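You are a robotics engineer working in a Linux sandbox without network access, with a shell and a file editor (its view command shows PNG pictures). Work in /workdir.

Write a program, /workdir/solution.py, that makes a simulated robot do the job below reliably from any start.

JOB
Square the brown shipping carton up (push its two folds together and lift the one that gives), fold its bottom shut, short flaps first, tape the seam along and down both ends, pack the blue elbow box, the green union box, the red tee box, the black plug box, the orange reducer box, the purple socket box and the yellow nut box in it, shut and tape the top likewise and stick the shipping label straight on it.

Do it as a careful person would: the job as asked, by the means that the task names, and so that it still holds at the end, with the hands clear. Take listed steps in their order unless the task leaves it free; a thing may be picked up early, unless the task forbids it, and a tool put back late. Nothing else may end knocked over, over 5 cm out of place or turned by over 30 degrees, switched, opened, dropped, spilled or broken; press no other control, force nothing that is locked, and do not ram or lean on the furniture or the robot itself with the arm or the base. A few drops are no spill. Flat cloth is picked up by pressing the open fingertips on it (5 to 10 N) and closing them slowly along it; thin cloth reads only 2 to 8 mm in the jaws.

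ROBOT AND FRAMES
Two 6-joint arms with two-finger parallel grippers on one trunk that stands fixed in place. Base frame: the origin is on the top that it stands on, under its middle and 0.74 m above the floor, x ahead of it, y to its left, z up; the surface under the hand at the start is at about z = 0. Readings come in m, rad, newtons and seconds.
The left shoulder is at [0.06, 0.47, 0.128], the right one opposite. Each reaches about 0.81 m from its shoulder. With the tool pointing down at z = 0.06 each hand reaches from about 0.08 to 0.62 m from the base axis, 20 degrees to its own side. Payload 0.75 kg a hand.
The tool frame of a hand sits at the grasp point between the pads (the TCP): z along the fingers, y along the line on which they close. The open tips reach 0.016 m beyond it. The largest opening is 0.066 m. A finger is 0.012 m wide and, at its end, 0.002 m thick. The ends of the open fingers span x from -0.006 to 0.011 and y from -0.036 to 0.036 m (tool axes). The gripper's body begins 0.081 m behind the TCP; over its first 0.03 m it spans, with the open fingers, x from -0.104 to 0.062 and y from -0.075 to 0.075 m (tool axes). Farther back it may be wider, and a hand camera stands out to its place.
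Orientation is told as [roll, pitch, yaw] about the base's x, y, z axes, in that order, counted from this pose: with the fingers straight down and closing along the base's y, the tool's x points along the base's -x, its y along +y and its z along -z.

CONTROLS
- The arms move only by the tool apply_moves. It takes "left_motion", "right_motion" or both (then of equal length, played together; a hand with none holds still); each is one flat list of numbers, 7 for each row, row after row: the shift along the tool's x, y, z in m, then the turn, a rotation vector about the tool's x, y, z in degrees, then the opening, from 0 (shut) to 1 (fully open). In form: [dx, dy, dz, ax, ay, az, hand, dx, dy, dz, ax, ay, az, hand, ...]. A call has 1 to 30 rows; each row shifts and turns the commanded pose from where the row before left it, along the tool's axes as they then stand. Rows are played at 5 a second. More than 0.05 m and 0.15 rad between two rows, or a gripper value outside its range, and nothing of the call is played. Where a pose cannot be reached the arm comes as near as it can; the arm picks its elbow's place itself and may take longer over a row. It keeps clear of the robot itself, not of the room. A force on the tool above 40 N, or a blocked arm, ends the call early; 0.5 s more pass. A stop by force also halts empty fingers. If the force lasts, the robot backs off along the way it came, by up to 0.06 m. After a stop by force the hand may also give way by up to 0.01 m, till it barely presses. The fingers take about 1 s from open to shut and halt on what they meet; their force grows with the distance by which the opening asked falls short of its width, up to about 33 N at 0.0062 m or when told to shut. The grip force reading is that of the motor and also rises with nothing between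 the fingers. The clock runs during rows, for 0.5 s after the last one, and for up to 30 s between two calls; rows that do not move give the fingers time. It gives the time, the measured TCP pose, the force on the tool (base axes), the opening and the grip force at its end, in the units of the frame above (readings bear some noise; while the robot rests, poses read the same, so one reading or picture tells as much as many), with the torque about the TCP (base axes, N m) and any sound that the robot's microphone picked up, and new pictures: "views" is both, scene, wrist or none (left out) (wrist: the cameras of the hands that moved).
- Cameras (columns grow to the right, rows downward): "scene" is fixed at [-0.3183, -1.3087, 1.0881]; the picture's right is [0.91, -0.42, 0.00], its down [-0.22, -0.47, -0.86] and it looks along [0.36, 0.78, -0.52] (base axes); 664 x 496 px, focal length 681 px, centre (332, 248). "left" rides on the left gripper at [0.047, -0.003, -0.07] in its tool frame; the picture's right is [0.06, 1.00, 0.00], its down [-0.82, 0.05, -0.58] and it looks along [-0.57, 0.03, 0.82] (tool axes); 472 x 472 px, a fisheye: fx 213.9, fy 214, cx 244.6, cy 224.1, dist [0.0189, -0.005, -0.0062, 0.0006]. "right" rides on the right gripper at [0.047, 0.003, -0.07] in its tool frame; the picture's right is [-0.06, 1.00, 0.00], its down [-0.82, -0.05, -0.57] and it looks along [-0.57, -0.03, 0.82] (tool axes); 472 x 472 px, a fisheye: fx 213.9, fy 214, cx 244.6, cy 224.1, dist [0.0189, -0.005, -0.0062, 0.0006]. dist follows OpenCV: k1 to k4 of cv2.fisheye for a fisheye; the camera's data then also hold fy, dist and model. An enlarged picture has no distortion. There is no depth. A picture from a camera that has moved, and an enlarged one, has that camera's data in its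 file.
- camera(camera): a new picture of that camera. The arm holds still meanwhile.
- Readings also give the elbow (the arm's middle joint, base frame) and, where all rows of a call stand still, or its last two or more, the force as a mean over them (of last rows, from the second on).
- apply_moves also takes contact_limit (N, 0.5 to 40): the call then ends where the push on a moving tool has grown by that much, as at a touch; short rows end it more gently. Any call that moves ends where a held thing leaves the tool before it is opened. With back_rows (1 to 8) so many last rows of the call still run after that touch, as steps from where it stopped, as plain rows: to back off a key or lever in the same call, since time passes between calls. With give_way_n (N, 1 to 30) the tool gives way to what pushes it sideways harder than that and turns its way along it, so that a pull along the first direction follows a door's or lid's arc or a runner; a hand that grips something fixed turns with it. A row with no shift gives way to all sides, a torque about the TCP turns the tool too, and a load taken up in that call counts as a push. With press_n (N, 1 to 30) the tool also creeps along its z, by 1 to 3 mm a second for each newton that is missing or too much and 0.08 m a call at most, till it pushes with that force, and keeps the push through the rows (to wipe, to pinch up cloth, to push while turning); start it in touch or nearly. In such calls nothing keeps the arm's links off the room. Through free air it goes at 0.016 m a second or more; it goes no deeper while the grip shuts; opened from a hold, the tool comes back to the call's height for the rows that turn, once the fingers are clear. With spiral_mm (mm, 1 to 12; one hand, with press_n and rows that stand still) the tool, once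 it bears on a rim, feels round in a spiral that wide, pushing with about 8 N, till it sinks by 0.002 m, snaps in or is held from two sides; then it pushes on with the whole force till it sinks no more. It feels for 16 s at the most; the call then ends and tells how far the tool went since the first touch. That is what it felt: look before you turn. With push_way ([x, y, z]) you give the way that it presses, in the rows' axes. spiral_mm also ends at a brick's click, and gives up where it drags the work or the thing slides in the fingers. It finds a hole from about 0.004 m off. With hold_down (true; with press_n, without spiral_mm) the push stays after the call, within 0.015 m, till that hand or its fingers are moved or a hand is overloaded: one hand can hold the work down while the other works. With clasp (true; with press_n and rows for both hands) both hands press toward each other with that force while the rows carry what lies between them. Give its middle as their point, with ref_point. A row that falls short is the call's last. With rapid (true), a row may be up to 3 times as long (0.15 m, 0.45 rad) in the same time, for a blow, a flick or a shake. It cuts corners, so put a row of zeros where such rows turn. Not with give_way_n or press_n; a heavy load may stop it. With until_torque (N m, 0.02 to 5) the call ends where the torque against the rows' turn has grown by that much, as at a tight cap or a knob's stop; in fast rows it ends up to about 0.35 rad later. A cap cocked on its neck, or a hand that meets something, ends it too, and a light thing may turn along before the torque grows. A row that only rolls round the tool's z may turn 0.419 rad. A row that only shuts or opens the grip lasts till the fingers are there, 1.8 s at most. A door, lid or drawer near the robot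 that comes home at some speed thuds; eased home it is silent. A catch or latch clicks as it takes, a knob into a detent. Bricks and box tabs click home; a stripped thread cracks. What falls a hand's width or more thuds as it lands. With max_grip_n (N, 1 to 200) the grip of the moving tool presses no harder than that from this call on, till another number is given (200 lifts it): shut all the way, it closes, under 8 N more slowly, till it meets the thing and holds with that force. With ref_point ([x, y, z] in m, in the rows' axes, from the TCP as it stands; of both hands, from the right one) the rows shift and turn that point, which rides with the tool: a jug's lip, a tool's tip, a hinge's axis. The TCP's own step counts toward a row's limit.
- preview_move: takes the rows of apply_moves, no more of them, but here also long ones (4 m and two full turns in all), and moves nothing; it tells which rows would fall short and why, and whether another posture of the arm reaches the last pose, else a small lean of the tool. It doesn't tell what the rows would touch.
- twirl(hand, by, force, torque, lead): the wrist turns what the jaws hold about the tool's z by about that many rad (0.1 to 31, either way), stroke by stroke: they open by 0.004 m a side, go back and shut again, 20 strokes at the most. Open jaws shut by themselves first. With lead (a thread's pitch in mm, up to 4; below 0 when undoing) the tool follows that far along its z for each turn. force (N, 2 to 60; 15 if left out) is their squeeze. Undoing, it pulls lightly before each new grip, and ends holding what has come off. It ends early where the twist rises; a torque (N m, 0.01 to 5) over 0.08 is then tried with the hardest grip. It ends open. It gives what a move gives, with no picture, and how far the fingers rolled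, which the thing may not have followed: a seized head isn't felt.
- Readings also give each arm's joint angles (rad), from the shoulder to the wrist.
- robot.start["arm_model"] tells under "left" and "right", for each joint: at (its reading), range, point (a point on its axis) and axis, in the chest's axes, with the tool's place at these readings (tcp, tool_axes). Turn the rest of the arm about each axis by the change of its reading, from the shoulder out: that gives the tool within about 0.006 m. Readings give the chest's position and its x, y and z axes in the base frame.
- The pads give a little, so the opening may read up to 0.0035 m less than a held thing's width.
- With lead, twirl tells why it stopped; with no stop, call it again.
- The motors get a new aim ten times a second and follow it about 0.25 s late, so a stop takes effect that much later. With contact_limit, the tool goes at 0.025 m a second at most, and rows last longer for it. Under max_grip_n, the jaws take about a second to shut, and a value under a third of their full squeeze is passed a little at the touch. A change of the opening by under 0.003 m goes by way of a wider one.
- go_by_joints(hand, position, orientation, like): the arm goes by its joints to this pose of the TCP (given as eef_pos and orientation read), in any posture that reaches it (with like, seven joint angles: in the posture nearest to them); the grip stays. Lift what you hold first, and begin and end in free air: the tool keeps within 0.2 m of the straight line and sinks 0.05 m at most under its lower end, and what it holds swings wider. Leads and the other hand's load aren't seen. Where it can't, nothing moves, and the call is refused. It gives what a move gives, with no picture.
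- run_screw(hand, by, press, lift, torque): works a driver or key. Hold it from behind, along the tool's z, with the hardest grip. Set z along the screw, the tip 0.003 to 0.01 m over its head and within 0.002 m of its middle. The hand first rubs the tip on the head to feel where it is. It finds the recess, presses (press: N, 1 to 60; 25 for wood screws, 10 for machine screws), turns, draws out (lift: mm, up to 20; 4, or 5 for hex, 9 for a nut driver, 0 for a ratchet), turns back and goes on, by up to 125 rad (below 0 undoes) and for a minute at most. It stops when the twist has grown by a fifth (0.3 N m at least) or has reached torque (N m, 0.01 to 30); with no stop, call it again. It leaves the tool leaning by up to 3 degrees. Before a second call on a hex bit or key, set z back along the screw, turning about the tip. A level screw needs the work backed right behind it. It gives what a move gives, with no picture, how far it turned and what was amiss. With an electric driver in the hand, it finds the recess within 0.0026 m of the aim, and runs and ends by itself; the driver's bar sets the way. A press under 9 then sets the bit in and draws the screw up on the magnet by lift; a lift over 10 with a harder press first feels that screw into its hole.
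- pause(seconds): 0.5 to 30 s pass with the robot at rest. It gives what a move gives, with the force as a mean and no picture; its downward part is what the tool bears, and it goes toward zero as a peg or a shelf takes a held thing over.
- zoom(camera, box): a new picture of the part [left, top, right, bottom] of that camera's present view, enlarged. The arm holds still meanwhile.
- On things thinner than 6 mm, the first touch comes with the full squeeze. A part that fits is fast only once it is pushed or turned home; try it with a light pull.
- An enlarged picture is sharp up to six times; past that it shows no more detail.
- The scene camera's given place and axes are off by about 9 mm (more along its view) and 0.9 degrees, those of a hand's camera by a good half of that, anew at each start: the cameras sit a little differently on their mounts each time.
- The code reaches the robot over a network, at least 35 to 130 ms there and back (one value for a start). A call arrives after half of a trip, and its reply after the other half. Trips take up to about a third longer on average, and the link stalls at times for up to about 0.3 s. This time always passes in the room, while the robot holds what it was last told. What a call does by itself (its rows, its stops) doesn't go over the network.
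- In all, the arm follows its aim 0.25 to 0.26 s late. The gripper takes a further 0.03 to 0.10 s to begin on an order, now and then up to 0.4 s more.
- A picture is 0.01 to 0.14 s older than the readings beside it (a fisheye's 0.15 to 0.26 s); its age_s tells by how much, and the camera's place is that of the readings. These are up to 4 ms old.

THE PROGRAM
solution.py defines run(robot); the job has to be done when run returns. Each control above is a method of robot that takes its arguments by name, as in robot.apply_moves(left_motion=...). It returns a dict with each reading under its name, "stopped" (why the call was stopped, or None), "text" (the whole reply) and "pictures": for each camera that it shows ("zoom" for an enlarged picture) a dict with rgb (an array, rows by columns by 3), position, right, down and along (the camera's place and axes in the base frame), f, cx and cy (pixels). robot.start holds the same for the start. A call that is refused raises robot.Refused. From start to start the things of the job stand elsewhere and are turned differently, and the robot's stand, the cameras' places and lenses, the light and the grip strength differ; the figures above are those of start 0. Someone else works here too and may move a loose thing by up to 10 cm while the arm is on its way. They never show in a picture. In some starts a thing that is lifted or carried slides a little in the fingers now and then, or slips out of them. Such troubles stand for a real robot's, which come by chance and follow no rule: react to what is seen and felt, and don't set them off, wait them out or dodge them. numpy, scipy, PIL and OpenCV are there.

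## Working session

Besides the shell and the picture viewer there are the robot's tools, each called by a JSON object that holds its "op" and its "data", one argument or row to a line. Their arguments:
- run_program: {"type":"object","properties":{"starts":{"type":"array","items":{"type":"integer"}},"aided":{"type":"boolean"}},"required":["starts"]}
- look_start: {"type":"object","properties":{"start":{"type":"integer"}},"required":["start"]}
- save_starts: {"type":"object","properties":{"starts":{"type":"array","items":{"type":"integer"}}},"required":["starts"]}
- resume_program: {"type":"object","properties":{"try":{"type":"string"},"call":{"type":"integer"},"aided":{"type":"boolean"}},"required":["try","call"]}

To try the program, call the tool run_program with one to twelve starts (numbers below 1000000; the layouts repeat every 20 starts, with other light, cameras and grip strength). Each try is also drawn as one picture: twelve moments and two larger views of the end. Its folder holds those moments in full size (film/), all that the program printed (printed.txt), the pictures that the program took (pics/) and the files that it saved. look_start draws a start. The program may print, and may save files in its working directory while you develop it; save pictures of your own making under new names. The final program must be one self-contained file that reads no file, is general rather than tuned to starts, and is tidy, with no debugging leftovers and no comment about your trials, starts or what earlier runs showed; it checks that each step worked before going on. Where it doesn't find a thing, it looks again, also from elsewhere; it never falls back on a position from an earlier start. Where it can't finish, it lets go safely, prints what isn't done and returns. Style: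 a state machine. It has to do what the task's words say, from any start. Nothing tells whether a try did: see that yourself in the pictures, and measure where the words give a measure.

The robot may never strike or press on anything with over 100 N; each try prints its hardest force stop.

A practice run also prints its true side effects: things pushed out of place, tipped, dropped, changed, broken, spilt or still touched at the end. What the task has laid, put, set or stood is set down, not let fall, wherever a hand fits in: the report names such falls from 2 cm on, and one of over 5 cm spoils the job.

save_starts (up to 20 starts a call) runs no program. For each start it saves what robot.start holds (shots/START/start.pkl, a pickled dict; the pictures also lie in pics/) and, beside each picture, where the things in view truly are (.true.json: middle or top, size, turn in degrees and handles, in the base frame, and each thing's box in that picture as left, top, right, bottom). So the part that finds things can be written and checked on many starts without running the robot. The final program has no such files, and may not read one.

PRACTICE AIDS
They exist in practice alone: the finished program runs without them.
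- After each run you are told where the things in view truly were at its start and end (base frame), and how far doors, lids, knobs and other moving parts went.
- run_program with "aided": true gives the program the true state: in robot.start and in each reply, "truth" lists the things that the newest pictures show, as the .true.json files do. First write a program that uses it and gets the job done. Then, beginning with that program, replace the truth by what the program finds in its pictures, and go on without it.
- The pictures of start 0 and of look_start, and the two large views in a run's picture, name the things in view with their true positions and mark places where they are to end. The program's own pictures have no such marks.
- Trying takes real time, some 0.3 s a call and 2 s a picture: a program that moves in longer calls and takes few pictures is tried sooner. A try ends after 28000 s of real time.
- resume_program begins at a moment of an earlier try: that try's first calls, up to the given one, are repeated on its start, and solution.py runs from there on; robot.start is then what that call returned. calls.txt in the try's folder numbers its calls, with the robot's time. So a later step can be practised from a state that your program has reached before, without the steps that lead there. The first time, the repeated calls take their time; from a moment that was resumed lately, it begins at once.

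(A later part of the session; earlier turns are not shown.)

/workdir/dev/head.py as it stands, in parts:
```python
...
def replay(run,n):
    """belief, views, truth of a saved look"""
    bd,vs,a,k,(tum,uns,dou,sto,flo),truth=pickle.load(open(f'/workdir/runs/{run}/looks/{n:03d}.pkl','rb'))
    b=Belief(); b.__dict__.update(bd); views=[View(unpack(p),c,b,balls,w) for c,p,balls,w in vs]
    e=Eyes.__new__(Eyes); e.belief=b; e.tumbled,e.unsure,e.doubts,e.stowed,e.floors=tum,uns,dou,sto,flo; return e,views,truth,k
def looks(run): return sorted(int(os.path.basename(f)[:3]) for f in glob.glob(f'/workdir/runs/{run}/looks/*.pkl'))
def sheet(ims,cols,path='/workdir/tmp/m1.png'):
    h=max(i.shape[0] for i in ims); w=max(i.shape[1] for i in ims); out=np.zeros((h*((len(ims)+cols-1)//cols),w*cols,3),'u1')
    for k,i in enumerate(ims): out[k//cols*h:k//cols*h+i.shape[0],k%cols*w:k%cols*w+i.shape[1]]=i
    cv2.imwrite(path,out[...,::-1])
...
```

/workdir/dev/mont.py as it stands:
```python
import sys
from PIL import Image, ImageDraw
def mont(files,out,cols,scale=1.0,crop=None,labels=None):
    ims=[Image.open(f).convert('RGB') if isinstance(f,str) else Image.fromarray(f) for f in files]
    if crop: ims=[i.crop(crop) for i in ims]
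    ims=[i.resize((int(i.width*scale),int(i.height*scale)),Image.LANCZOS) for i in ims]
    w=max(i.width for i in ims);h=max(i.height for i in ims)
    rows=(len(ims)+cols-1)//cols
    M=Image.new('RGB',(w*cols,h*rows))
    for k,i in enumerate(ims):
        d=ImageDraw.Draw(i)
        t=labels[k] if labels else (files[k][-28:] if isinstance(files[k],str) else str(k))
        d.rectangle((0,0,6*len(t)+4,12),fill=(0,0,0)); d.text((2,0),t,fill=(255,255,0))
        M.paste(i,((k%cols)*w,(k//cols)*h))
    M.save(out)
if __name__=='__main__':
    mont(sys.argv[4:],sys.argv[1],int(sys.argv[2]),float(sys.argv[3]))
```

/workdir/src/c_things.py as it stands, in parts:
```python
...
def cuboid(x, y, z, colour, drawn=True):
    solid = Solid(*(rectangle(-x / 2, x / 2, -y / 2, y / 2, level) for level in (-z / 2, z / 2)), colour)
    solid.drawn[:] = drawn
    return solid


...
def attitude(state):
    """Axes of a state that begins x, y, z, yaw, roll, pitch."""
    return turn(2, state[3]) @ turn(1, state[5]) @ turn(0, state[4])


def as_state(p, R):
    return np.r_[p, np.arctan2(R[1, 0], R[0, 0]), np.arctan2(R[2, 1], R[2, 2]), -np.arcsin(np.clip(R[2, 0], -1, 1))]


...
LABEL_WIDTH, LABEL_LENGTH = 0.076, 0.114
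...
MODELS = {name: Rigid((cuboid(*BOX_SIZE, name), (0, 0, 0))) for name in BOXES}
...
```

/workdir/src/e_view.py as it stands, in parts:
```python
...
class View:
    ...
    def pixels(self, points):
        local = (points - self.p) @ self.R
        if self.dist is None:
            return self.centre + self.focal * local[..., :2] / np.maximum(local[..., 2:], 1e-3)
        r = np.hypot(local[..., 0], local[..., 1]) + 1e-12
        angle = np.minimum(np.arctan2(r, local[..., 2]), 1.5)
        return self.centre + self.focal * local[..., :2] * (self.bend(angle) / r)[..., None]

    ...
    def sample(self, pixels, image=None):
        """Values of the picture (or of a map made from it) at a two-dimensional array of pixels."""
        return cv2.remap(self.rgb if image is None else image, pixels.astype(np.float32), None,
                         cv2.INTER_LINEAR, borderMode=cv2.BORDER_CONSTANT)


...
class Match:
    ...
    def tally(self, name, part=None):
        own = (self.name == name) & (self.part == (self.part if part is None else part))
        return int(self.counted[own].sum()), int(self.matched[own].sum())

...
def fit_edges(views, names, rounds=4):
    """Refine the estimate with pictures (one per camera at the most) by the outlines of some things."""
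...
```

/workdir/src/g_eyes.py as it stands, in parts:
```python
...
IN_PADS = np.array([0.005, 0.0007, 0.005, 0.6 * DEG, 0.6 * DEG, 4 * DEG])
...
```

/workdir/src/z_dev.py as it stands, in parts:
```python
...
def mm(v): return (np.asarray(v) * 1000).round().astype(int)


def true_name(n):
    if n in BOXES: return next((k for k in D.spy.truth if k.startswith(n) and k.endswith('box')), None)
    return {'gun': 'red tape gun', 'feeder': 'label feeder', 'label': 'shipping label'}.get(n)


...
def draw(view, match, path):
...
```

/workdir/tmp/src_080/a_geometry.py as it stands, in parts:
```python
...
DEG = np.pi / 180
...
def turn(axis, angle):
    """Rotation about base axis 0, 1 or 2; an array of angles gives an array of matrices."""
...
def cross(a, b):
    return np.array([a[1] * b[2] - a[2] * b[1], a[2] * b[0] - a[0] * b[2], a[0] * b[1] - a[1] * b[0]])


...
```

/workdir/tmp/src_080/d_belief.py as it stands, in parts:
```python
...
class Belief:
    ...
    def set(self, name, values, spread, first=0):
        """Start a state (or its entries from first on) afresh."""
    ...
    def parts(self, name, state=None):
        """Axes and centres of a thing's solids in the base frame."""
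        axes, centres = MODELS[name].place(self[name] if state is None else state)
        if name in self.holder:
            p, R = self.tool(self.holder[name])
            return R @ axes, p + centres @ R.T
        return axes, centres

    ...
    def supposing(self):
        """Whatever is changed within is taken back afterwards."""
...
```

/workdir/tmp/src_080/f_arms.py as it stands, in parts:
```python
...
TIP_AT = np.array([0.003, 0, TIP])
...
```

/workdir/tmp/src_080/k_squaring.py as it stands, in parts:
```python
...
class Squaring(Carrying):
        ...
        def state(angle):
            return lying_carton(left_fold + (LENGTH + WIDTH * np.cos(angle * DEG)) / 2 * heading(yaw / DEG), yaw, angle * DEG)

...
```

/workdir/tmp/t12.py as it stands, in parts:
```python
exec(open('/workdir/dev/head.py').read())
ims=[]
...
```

```bash
cd /workdir && ls runs/080_start5/looks/ | grep -v "pkl\|_[lrs].jpg" | tr '\n' ' '; ls runs/080_start8/looks/ | grep -v "pkl\|_[lrs].jpg" | tr '\n' ' '; python3 dev/mont.py tmp/m1.png 3 0.85 $(ls runs/080_start8/looks/*{lay,middle,draw,near}.jpg | sort | tail -4) $(ls runs/080_start8/looks/*_[lr].jpg | tail -2) $(ls runs/080_start5/looks/*_[lrs].jpg | tail -3); tail -32 runs/080_start8/log.txt | cut -c1-200
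```

```text
233_tear.jpg 493_tear.jpg 521_peel.jpg 535_lay.jpg 538_middle.jpg 541_draw.jpg 543_near.jpg 284_tear.jpg 645_tear.jpg 673_peel.jpg 690_lay.jpg 693_middle.jpg 696_draw.jpg 698_near.jpg #662 t1175   go r 0.95  q[ 0.8 -0.9  2.3 -0.   1.1  0. ]
#665 t1178 look rs 0.2s car 76/79 
#665 t1178       carton [350  -5  53] [-48   0   0] sk92 up[90 89 89 89] | TRUE None yaw-49.0 tilt90 a88 bT90 fT90 lB90 lT90
#665 t1178   go r 0.96 [1, 0, 25] q[ 1.9 -0.2  2.5 -1.1  1.4  0.8]
#669 t1183 look rs 0.1s car 103/107 fee 166/244 
#669 t1183       carton [350  -5  53] [-48   0   0] sk92 up[89 89 89 89] | TRUE [348  -5  52] yaw-49.0 tilt90 a88 bT90 fT90 lT90
#670 t1185    in  r[ 1 -1  0] w33 TRUE [348  -5  52] yaw-49.0 tilt90 a88 bT90 fT90 lT90
#672 t1192    peel  r[1 0 1] w0 TRUE None yaw-49.0 tilt90 a88 bT90 fT90 lB90 lT90
#673 t1192       snap peel TRUE None yaw-49.0 tilt90 a88 bT90 fT90 lB90 lT90
#674 t1192 ===== stick_label cpu 97 pics 267 real 1632
#674 t1192   go l 0.98 [-1, 0, -20] q[-1.1  0.1  1.6 -0.   1.   0.1] r 0.75 [-1] q[0.6 0.5 1.2 1.1 1.6 2.9]
#681 t1210 look rls 0.2s car 169/183 lab 51/72[-1,3,21] 
#681 t1210       carton [351  -5  53] [-48   0   0] sk92 up[89 89 89 89] | TRUE [348  -5  52] yaw-49.0 tilt90 a88 bT90 fT90 lT90 rT90
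#681 t1210   go l 1.00 [-1, 0, -20] q[-1.1  0.1  1.6 -0.   1.   0.1] r 0.15 [-1] q[ 0.6  0.5  1.2 -2.  -1.6 -0. ]
#688 t1232 look rls 0.3s car 167/184 lab 35/72[,0,4,22] 
#688 t1232       carton [351  -5  53] [-48   0   0] sk92 up[89 89 89 89] | TRUE [348  -5  52] yaw-49.0 tilt90 a88 bT90 fT90 lT90 rT90
#689 t1236    lay  r[ 2  1 -3] w0 TRUE [348  -5  52] yaw-49.0 tilt90 a88 bT90 fT90 rB90 rT90
#690 t1236       snap lay TRUE [348  -5  52] yaw-49.0 tilt90 a88 bT90 fT90 rB90 rT90
#691 t1239    far  l[ 0  2 13] w21 TRUE [348  -5  52] yaw-49.0 tilt90 a88 bT90 fT90 lT90 rT90
#692 t1242    middle  l[ 0 -2 16] w21 TRUE [348  -5  52] yaw-49.0 tilt90 a88 bT90 fT90 lT90 rT90
#693 t1242       snap middle TRUE [348  -5  52] yaw-49.0 tilt90 a88 bT90 fT90 lT90 rT90
#694 t1243    open  r[3 0 0] w16 TRUE [348  -6  52] yaw-49.0 tilt90 a88 bT90 fT90 lT90 rT90
#695 t1247    draw  r[ 0 -1  1] w16 TRUE [348  -6  52] yaw-49.0 tilt90 a88 bB90 bT90 fT90 lT90 rT90
#696 t1247       snap draw TRUE [348  -6  52] yaw-49.0 tilt90 a88 bB90 bT90 fT90 lT90 rT90
#697 t1250    near  l[ 2  0 14] w21 TRUE [348  -6  52] yaw-49.0 tilt90 a88 bT90 fT90 lT90 rT90
#698 t1250       snap near TRUE [348  -6  52] yaw-49.0 tilt90 a88 bT90 fT90 lT90 rT90
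#699 t1254    leave  l[-1  3 -1] w21 TRUE [348  -5  52] yaw-49.0 tilt90 a88 bT90 fT90 lT90 rT90
#699 t1254 ===== finish cpu 98 pics 277 real 1720
#702 t1264   go l 0.98  q[-1.1 -0.1  1.5  0.   1.2 -0. ] r 0.98  q[ 1.  -0.2  1.6 -0.   1.2  0. ]
#707 t1268 look lrs 0.2s car 248/264 bar 49/83 
#707 t1268       carton [351  -6  53] [-48   0   0] sk92 up[89 89 88 89] | TRUE [348  -6  52] yaw-49.0 tilt90 a88 bT90 fT90 lT90 rT90
#709 t1274 END cpu 99 pics 280 real 1737 {('square', 'bottom', 0): 2, ('pack', 'top', 3): 1, ('pack', 'top', 5): 1}
```

View /workdir/tmp/m1.png

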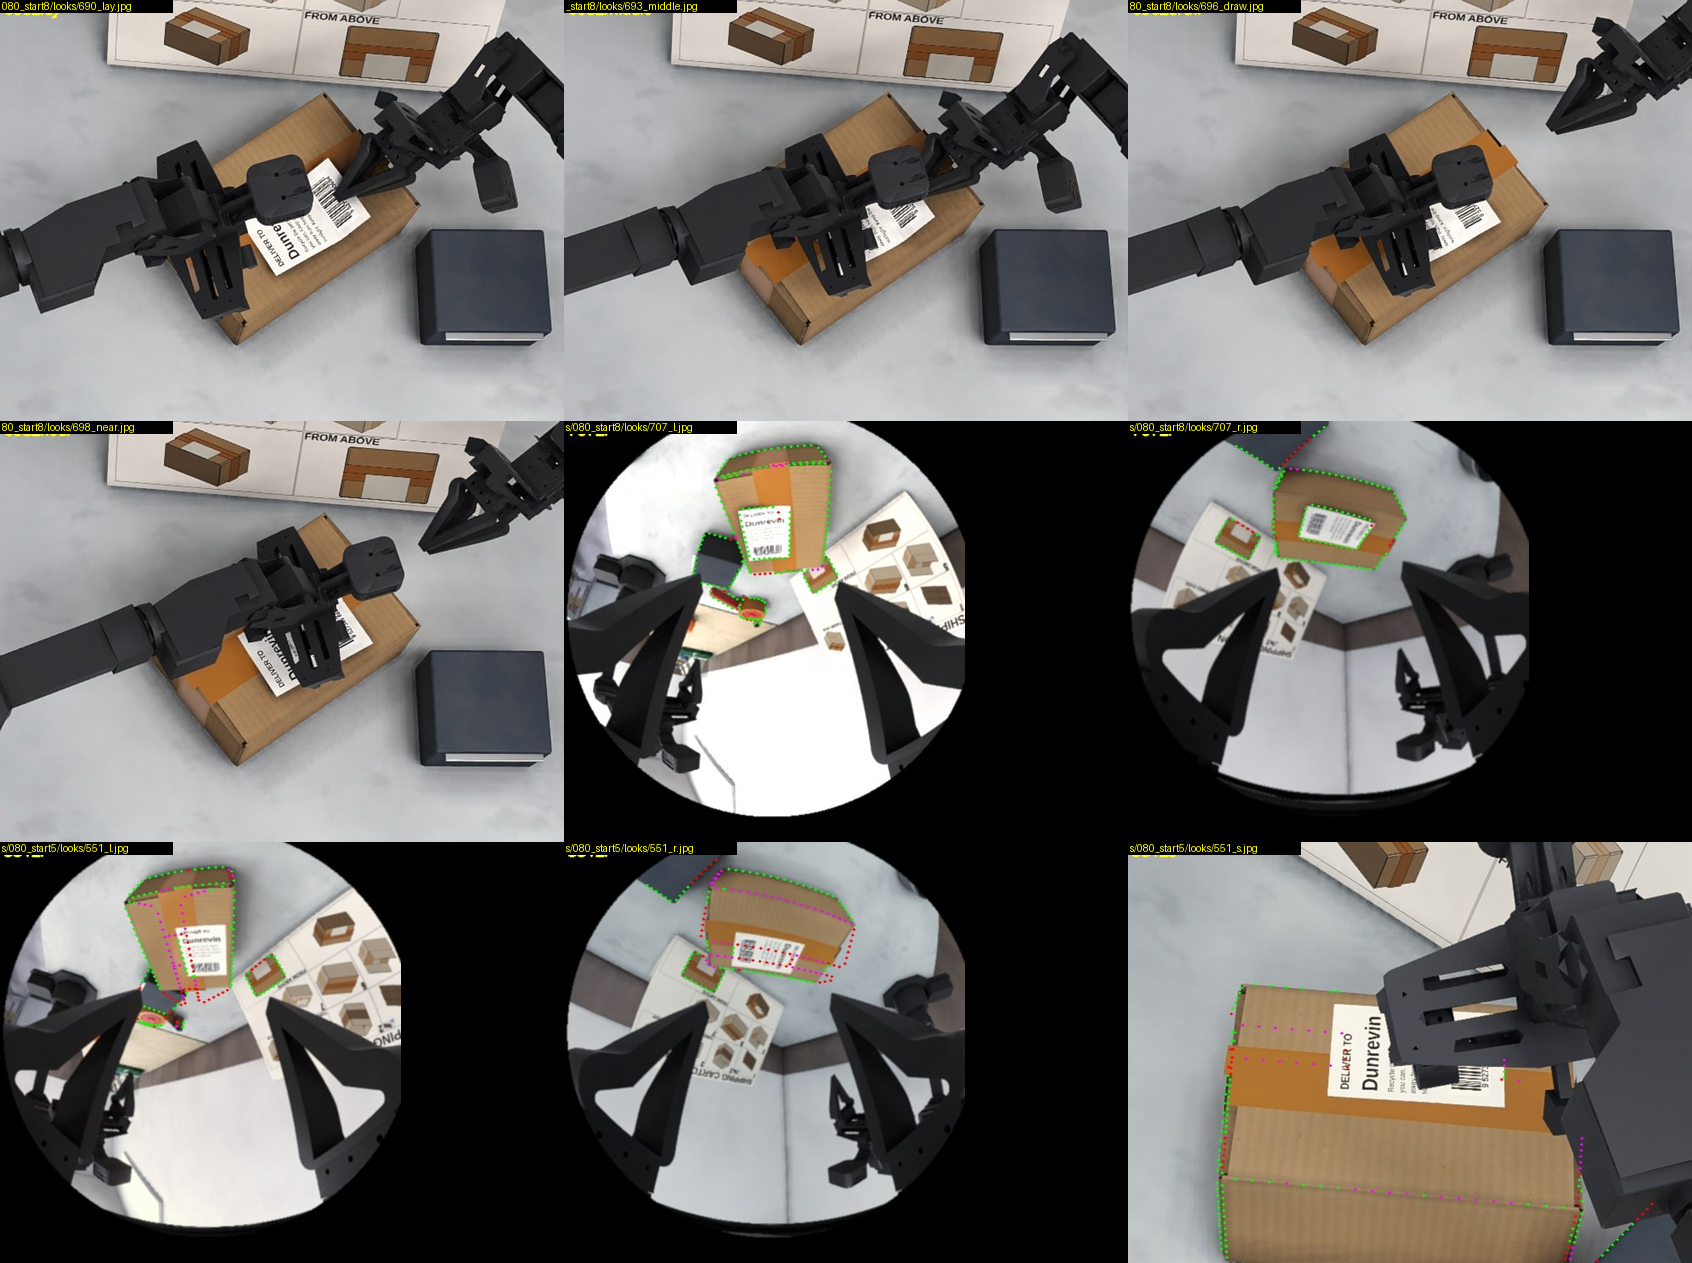

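```bash
cd /workdir && tail -22 runs/080_start5/log.txt | cut -c1-200; cat > tmp/t14.py <<'E'
exec(open('/workdir/dev/head.py').read())
ims=[]
for run,n in (('080_start8',707),('080_start5',looks('080_start5')[-1])):
    e,views,truth,k=replay(run,n); b=e.belief; m=fit_edges(views,['carton','label']); c=b['carton']; R=turn(2,c[3])
    print(truth['shipping label'], (b['label'][3]-c[3])/DEG)
    for v in views:
        a=np.arange(-0.13,0.13,0.0005); w=np.arange(-0.09,0.09,0.0005); P=np.zeros((len(w),len(a),3)); P[...,0]=a; P[...,1]=-w[:,None]; P[...,2]=0.0527
        ims.append(np.clip(v.sample(v.pixels(c[:3]+P@R.T))*205,0,255).astype('u1'))
sheet(ims,3)
E
python3 tmp/t14.py; ls runs/080_start8/film | tail -3
```

```text
#522 t1014   go l 0.98 [1, 0, -20] q[-1.   0.1  1.6 -0.1  1.   0.3] r 0.50 [1] q[0.6 0.6 1.1 1.1 1.6 3. ]
#529 t1030 look rls 0.3s car 210/240 lab 20/85[-6,3,26] 
#529 t1030       carton [325 -29  52] [-52   0   0] sk92 up[53 86 56 83] | TRUE [322 -29  52] yaw-52.0 tilt90 a88 bT90 fT90 lT90 rT90
#529 t1030   go l 1.00 [1, 0, -20] q[-1.   0.1  1.6 -0.1  1.   0.3] r 1.00 [1] q[0.6 0.6 1.1 1.2 1.6 2.7]
#533 t1034 look rls 0.2s car 199/234 lab 13/88[-8,-2,25] 
#533 t1034       carton [325 -29  52] [-52   0   0] sk92 up[53 86 56 83] | TRUE [322 -29  52] yaw-52.0 tilt90 a88 bT90 fT90 lT90 rT90
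#534 t1038    lay  r[-1 -3  2] w0 TRUE None yaw-52.0 tilt90 a88 bT90 fB90 fT90 lT90 rT90
#535 t1038       snap lay TRUE None yaw-52.0 tilt90 a88 bT90 fB90 fT90 lT90 rT90
#536 t1042    far  l[ 5  2 15] w20 TRUE [322 -29  52] yaw-52.0 tilt90 a88 bT90 fT90 lT90 rT90
#537 t1044    middle  l[ 6  1 15] w20 TRUE None yaw-52.0 tilt90 a88 bT90 fB90 fT90 lT90 rT90
#538 t1044       snap middle TRUE None yaw-52.0 tilt90 a88 bT90 fB90 fT90 lT90 rT90
#539 t1045    open  r[-1 -5  2] w16 TRUE None yaw-52.0 tilt90 a88 bT90 fB90 fT90 lT90 rT90
#540 t1049    draw  r[-2 -4  2] w16 TRUE None yaw-52.0 tilt90 a88 bT90 fB90 fT90 lT90 rT90
#541 t1049       snap draw TRUE None yaw-52.0 tilt90 a88 bT90 fB90 fT90 lT90 rT90
#542 t1052    near  l[ 4  1 10] w20 TRUE None yaw-52.0 tilt90 a88 bT90 fB90 fT90 lT90 rT90
#543 t1052       snap near TRUE None yaw-52.0 tilt90 a88 bT90 fB90 fT90 lT90 rT90
#544 t1056    leave  l[2 2 1] w20 TRUE [323 -29  52] yaw-52.0 tilt90 a88 bT90 fT90 lT90 rT90
#544 t1056 ===== finish cpu 75 pics 200 real 1428
#546 t1064   go l 0.98  q[-1.  -0.1  1.5  0.   1.2 -0. ] r 0.98  q[ 1.  -0.2  1.6 -0.   1.2  0. ]
#551 t1069 look lrs 0.2s car 202/301 bar 30/44 
#551 t1069       carton [325 -30  52] [-52   0   0] sk92 up[53 86 57 83] | TRUE [324 -29  52] yaw-52.0 tilt90 a88 bT90 fT90 lT90 rT90
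#553 t1074 END cpu 76 pics 203 real 1451 {}
{'name': 'shipping label', 'centre': [0.335, -0.025, 0.109], 'size': [0.076, 0.114, 0.0], 'yaw': 36.0, 'tilt': 9, 'foot_top_z': [0.105, 0.113], 'n': 707} 85.05957551377158
{'name': 'shipping label', 'centre': [0.352, -0.017, 0.105], 'size': [0.076, 0.114, 0.0], 'yaw': 40.0, 'tilt': 0, 'foot_top_z': [0.105, 0.106], 'n': 551} 90.89953507064402
09_940s.png
10_1120s.png
11_1274s.png
```

View /workdir/tmp/m1.png

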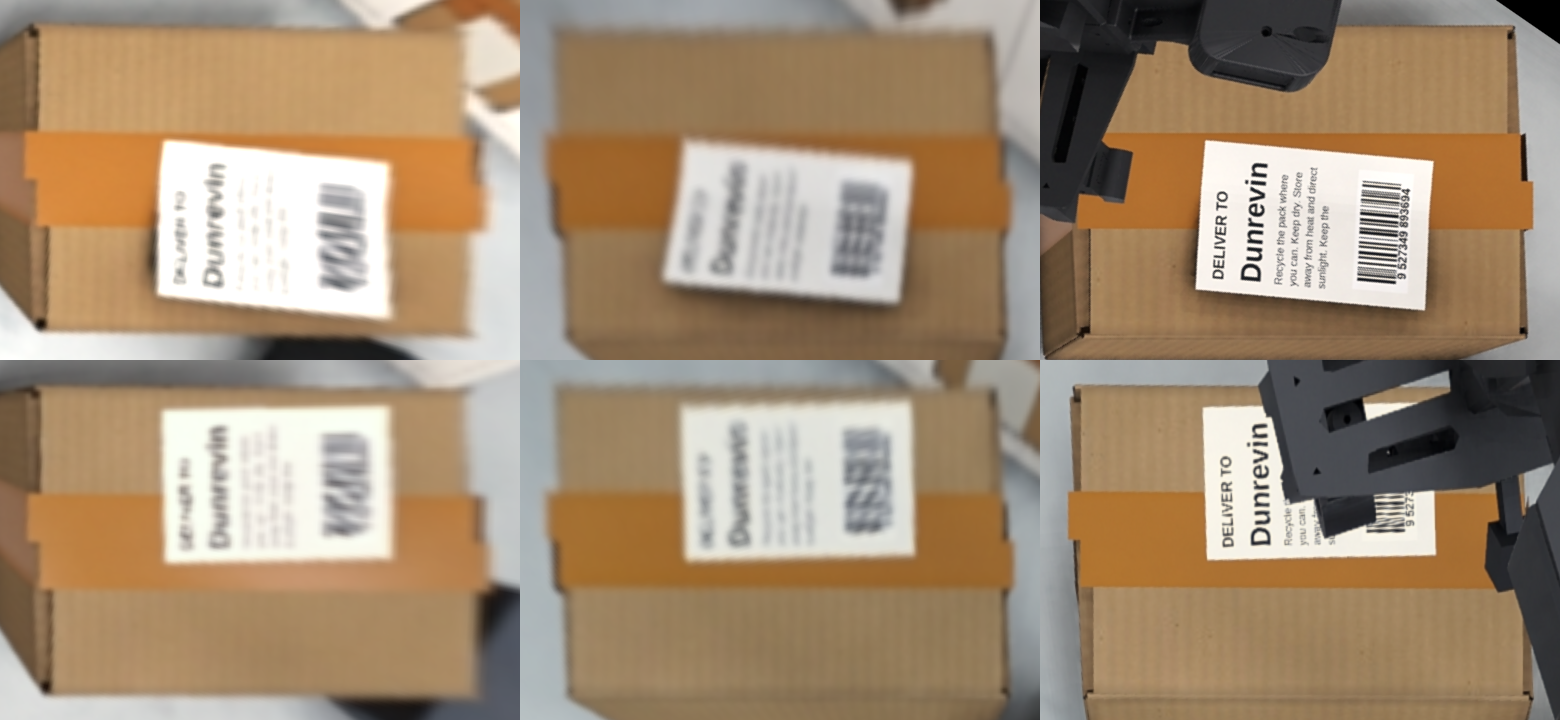

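```bash
cd /workdir && python3 dev/mont.py tmp/m1.png 4 0.8 runs/080_start8/looks/{673_peel,681_r,681_l,681_s,688_r,688_l,688_s}.jpg runs/080_start5/looks/{521_peel,529_r,529_l,529_s,535_lay}.jpg; awk '$1>="#490" && $1<="#521"' runs/080_start5/log.txt | cut -c1-190
```

```text
#5 t5    found carton [348  -5   6] [-87.  90.  -0.]
#5 t5    found gun [ 328 -416   29] [-9.  0. -0.]
#5 t5    found feeder [ 324 -245   36] [-89.  -0.  -0.]
#5 t5    found leaflet [390 -31   0] [ 3.  0. 30.]
#5 t5    found blue [90 19 18] [69. -0. -0.]
#5 t5    found green [118 142  18] [135.   0.  -0.]
#5 t5    found red [495 380  18] [94.  0.  0.]
#5 t5    found black [334 336  18] [145.   0.   0.]
#5 t5    found orange [112 265  18] [74. -0.  0.]
#5 t5    found purple [234 266  18] [46.  0.  0.]
#5 t5    found yellow [223 482  18] [87. -0.  0.]
#5 t5   go l 0.97  q[-1.   0.4  1.  -0.   1.7  0. ]
#51 t115 look ls 0.2s car 73/81 
#51 t115       carton [378   3   6] [-88  90   0] sk2 up[0 0 0 0] | TRUE None yaw-87.0 tilt0 a2 
#52 t117    down  l[0 0 0] w66 TRUE None yaw-87.0 tilt0 a2 
#490 t951     apply_moves   heard: rip
#490 t951    down roller[-128   -5  -45] rot[  1 -52   4] r[-9 -1 -2] w23 TRUE None yaw-52.0 tilt90 aNone bT90 fB90 fT90 lT90 rT90
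#491 t952    off roller[-150    2  -44] rot[  2 -46   3] r[ 0 -2 -5] w24 TRUE None yaw-52.0 tilt90 aNone bT90 fB90 fT90 lT90 rT90
#492 t956     apply_moves   heard: snap
#492 t956    tear roller[-134    4   79] rot[3 0 1] r[-1 -3 -7] w23 TRUE None yaw-52.0 tilt90 aNone bT90 fB90 fT90 lT90 rT90
#493 t956       snap tear TRUE None yaw-52.0 tilt90 aNone bT90 fB90 fT90 lT90 rT90
#494 t958    leave roller[-73   8  93] rot[4 3 0] l[2 2 1] w0 r[ 1 -4 -4] w23 TRUE None yaw-52.0 tilt90 a88 bT90 fT90 lT90 rT90
#494 t958 ===== return_gun cpu 71 pics 177 real 1267
#494 t958   go r 0.57 [18, 0, -90] q[-0.3  0.4  1.8  0.4  2.   2.1]
#499 t974 look rs 0.4s car 127/133 gun 80/101[,1,-1,2] 
#499 t974       carton [324 -30  52] [-52   0   0] sk92 up[53 86 55 83] | TRUE None yaw-52.0 tilt90 a88 bT90 fT90 lT90 rT90
#500 t981    down  r[-1 -3  2] w22 TRUE None yaw-52.0 tilt90 a88 bT90 fT90 lT90 rT90
#501 t982    open  r[-1 -3  2] w46 TRUE None yaw-52.0 tilt90 a88 bT90 fT90 lT90 rT90
#502 t984    leave  r[-3 -3  1] w46 TRUE None yaw-52.0 tilt90 a88 bT90 fT90 lT90 rT90
#504 t984 look rs 0.2s car 131/142 
#504 t984       carton [324 -30  52] [-52   0   0] sk92 up[53 86 56 83] | TRUE None yaw-52.0 tilt90 a88 bT90 fT90 lT90 rT90
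#504 t984 ===== check_tape cpu 72 pics 181 real 1306
#504 t984   go l 0.95  q[-1.3 -0.2  1.9  0.2  1.  -0.5] r 0.93  q[ 0.4  0.5  1.   0.5  1.8 -1.7]
#510 t995 look lrs 0.2s car 271/327 gun 11/16 
#510 t995       carton [324 -30  52] [-52   0   0] sk92 up[53 86 56 83] | TRUE [322 -29  52] yaw-52.0 tilt90 a88 fT90 lT90 rT90
#510 t995    cover [1. 1. 1.]
#510 t995 ===== take_label cpu 73 pics 184 real 1322
#510 t995   go r 0.94  q[ 0.7 -0.8  2.3 -0.   1.1  0. ]
#513 t999 look rs 0.1s car 84/105 
#513 t999       carton [325 -30  52] [-52   0   0] sk92 up[53 86 56 83] | TRUE None yaw-52.0 tilt90 a88 bT90 fT90 lB90 lT90
#513 t999   go r 0.96 [1, 0, 25] q[ 1.7 -0.2  2.5 -1.2  1.3  0.7]
#517 t1004 look rs 0.1s car 74/93 
#517 t1004       carton [325 -30  52] [-52   0   0] sk92 up[53 86 56 83] | TRUE [323 -28  52] yaw-52.0 tilt90 a88 bT90 fT90 lT90
#518 t1007    in  r[-2 -3  0] w33 TRUE [323 -28  52] yaw-52.0 tilt90 a88 lT90 rT90
#520 t1014    peel  r[-2 -1  1] w0 TRUE None yaw-52.0 tilt90 a88 bT90 fT90 lT90 rT90
#521 t1014       snap peel TRUE None yaw-52.0 tilt90 a88 bT90 fT90 lT90 rT90
```

View /workdir/tmp/m1.png

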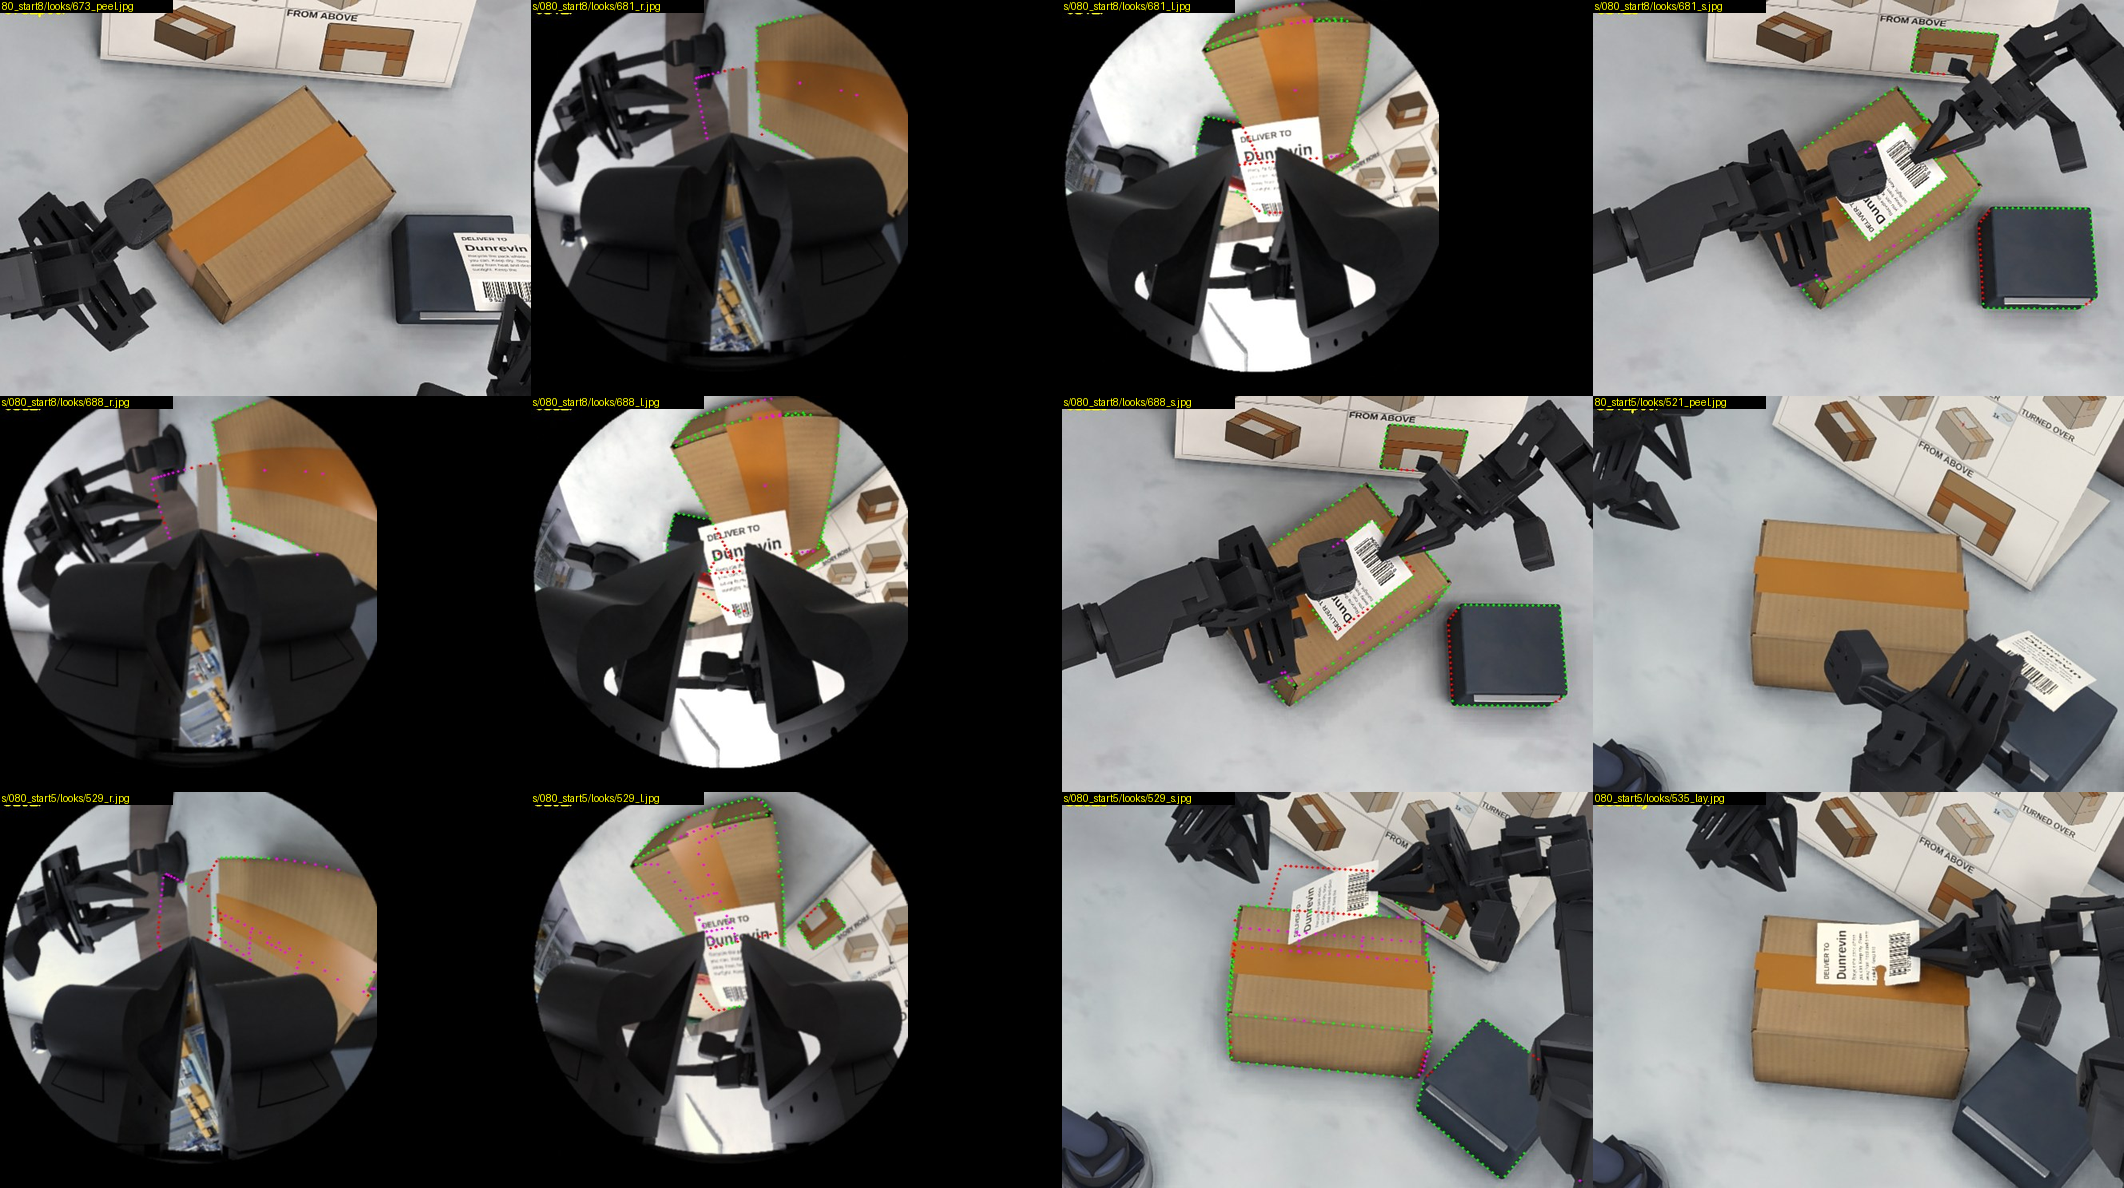

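```bash
cd /workdir && grep -n "def expect_flaps" -A16 src/l_flaps.py; cat > tmp/t15.py <<'E'
exec(open('/workdir/dev/head.py').read())
N=int(sys.argv[1])
class Sheet:
    def __init__(self): self.solids=[cuboid(LABEL_WIDTH,LABEL_LENGTH/N,0.001,"paper") for _ in range(N)]
    def place(self,state):
        axes=attitude(state)@turn(0,-np.r_[0,np.cumsum(state[6:])]); along=axes[:,:,1]*LABEL_LENGTH/N
        return axes,state[:3]+np.cumsum(along,axis=0)-along/2
MODELS['label']=Sheet(); ims=[]
for run,n in (('080_start8',681),('080_start8',688),('080_start5',529),('080_start5',533)):
    e,views,truth,k=replay(run,n); b=e.belief; b['carton'][7:11]=np.pi/2
    old=b['label'].copy(); Ro=attitude(old); nrm=Y*np.sign(Ro[1,2]); R=np.column_stack([cross(Z,nrm),Z,nrm]); del b.slot['label']; best=None
    for first in (0,10,20,30):
      with b.supposing():
        sl=dict(b.slot)
        b.set('label',np.r_[as_state(TIP_AT-0.016*Z,R),np.array([first]+[15/(N-2)]*(N-2))*DEG],np.r_[IN_PADS,np.full(N-1,7*DEG)])
        m=fit_edges(views,['carton','label'],rounds=6); S,g=m.tally('label')
        if best is None or g-0.8*(S-g)>best[0]:
            im=[]
            for v in views:
                draw(v,m,'/tmp/x.jpg'); I=cv2.imread('/tmp/x.jpg')[...,::-1]; u=v.pixels(b.parts('label')[1].mean(0)).astype(int); u=np.clip(u,110,v.size-110); im.append(cv2.resize(I[u[1]-110:u[1]+110,u[0]-110:u[0]+110],None,fx=1.6,fy=1.6,interpolation=cv2.INTER_CUBIC))
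            best=(g-0.8*(S-g),S,g,b['label'].copy(),im,b.parts('label'))
        b.slot=sl
    print(n,best[1:3],mm(best[3][:3]),(best[3][3:]/DEG).round(1),'old',mm(old[:3]),(old[3:]/DEG).round(1),truth['shipping label'],mm(best[5][1].mean(0))); ims+=best[4][1:]
sheet(ims,4)
E
python3 tmp/t15.py 6;  python3 tmp/t15.py 4
```

```text
56:    def expect_flaps(self, front=None, back=None, short=None, doubt=6, shift=0.005):
57-        """The flaps are about to be worked on and should end at these folds."""
58-        self.eyes.doubts = [self.belief["carton"].copy()]
59-        self.belief.loosen("carton", carton_noise(shift, 500 * shift, 400 * shift))
60-        for flap, fold in enumerate((front, short, back, short)):
61-            if fold is not None:
62-                self.belief.set("carton", [fold * DEG], [doubt * DEG], first=UPPER + flap)
63-
64-    def review(self, hands=HANDS):
65-        """Look at the carton from where the hands have left it, and from farther off if that is not enough."""
66-        if not self.glance("carton", hands).confirms("carton"):
67-            self.inspect("carton", hands)
68-
69-    def creasing(self, hand, flip, azimuth, roll, pitch):
70-        """The shut fingers fold a short flap flat, turned so that the hand passes between the long flaps."""
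71-        site = self.site(hand)
72-        R = site.axes(azimuth, pitch, roll + 180 * flip)
681 (114, 81) [ 3  0 -2] [-0.4 89.9  1.   3.6  5.8  3.9  3.   2.6] old [  4 -10  53] [ -0.  113.6   0.5] {'name': 'shipping label', 'centre': [0.327, -0.022, 0.191], 'size': [0.076, 0.114, 0.0], 'yaw': 41.0, 'tilt': 38, 'foot_top_z': [0.159, 0.224], 'n': 681} [328 -20 196]
688 (116, 84) [ 3  1 -1] [-0.8 90.1  0.9 11.7 -2.   1.8  3.7  3. ] old [ 2 -9 50] [ -8.5 115.9   0.2] {'name': 'shipping label', 'centre': [0.325, -0.02, 0.194], 'size': [0.076, 0.114, 0.0], 'yaw': 37.0, 'tilt': 41, 'foot_top_z': [0.154, 0.233], 'n': 688} [327 -18 197]
529 (118, 66) [2 0 4] [ 0.  90.   0.4  5.   6.1  3.2  2.1  6.7] old [  2 -16  54] [  0.5 114.7   0.2] {'name': 'shipping label', 'centre': [0.341, -0.011, 0.187], 'size': [0.076, 0.114, 0.0], 'yaw': 39.0, 'tilt': 39, 'foot_top_z': [0.154, 0.22], 'n': 529} [341 -10 189]
533 (132, 69) [2 0 3] [-0.1 90.1  0.   4.6  6.1  4.3  3.5  3.6] old [ -1 -16  54] [ 12.7 111.1  -0.4] {'name': 'shipping label', 'centre': [0.346, -0.005, 0.183], 'size': [0.076, 0.114, 0.0], 'yaw': 42.0, 'tilt': 38, 'foot_top_z': [0.146, 0.221], 'n': 533} [346  -5 187]
681 (102, 82) [ 3  0 -2] [-0.3 89.8  1.   8.2  5.9  4.1] old [  4 -10  53] [ -0.  113.6   0.5] {'name': 'shipping label', 'centre': [0.327, -0.022, 0.191], 'size': [0.076, 0.114, 0.0], 'yaw': 41.0, 'tilt': 38, 'foot_top_z': [0.159, 0.224], 'n': 681} [328 -20 196]
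688 (103, 82) [ 3  1 -1] [-0.8 89.6  0.8  9.5  4.2  4.5] old [ 2 -9 50] [ -8.5 115.9   0.2] {'name': 'shipping label', 'centre': [0.325, -0.02, 0.194], 'size': [0.076, 0.114, 0.0], 'yaw': 37.0, 'tilt': 41, 'foot_top_z': [0.154, 0.233], 'n': 688} [327 -18 197]
529 (111, 65) [2 0 5] [ 0.1 90.1  0.4 11.1  3.1  6.9] old [  2 -16  54] [  0.5 114.7   0.2] {'name': 'shipping label', 'centre': [0.341, -0.011, 0.187], 'size': [0.076, 0.114, 0.0], 'yaw': 39.0, 'tilt': 39, 'foot_top_z': [0.154, 0.22], 'n': 529} [341 -10 190]
533 (119, 69) [2 0 3] [ 0.  89.9  0.2  8.8  7.1  5.1] old [ -1 -16  54] [ 12.7 111.1  -0.4] {'name': 'shipping label', 'centre': [0.346, -0.005, 0.183], 'size': [0.076, 0.114, 0.0], 'yaw': 42.0, 'tilt': 38, 'foot_top_z': [0.146, 0.221], 'n': 533} [346  -5 187]
```

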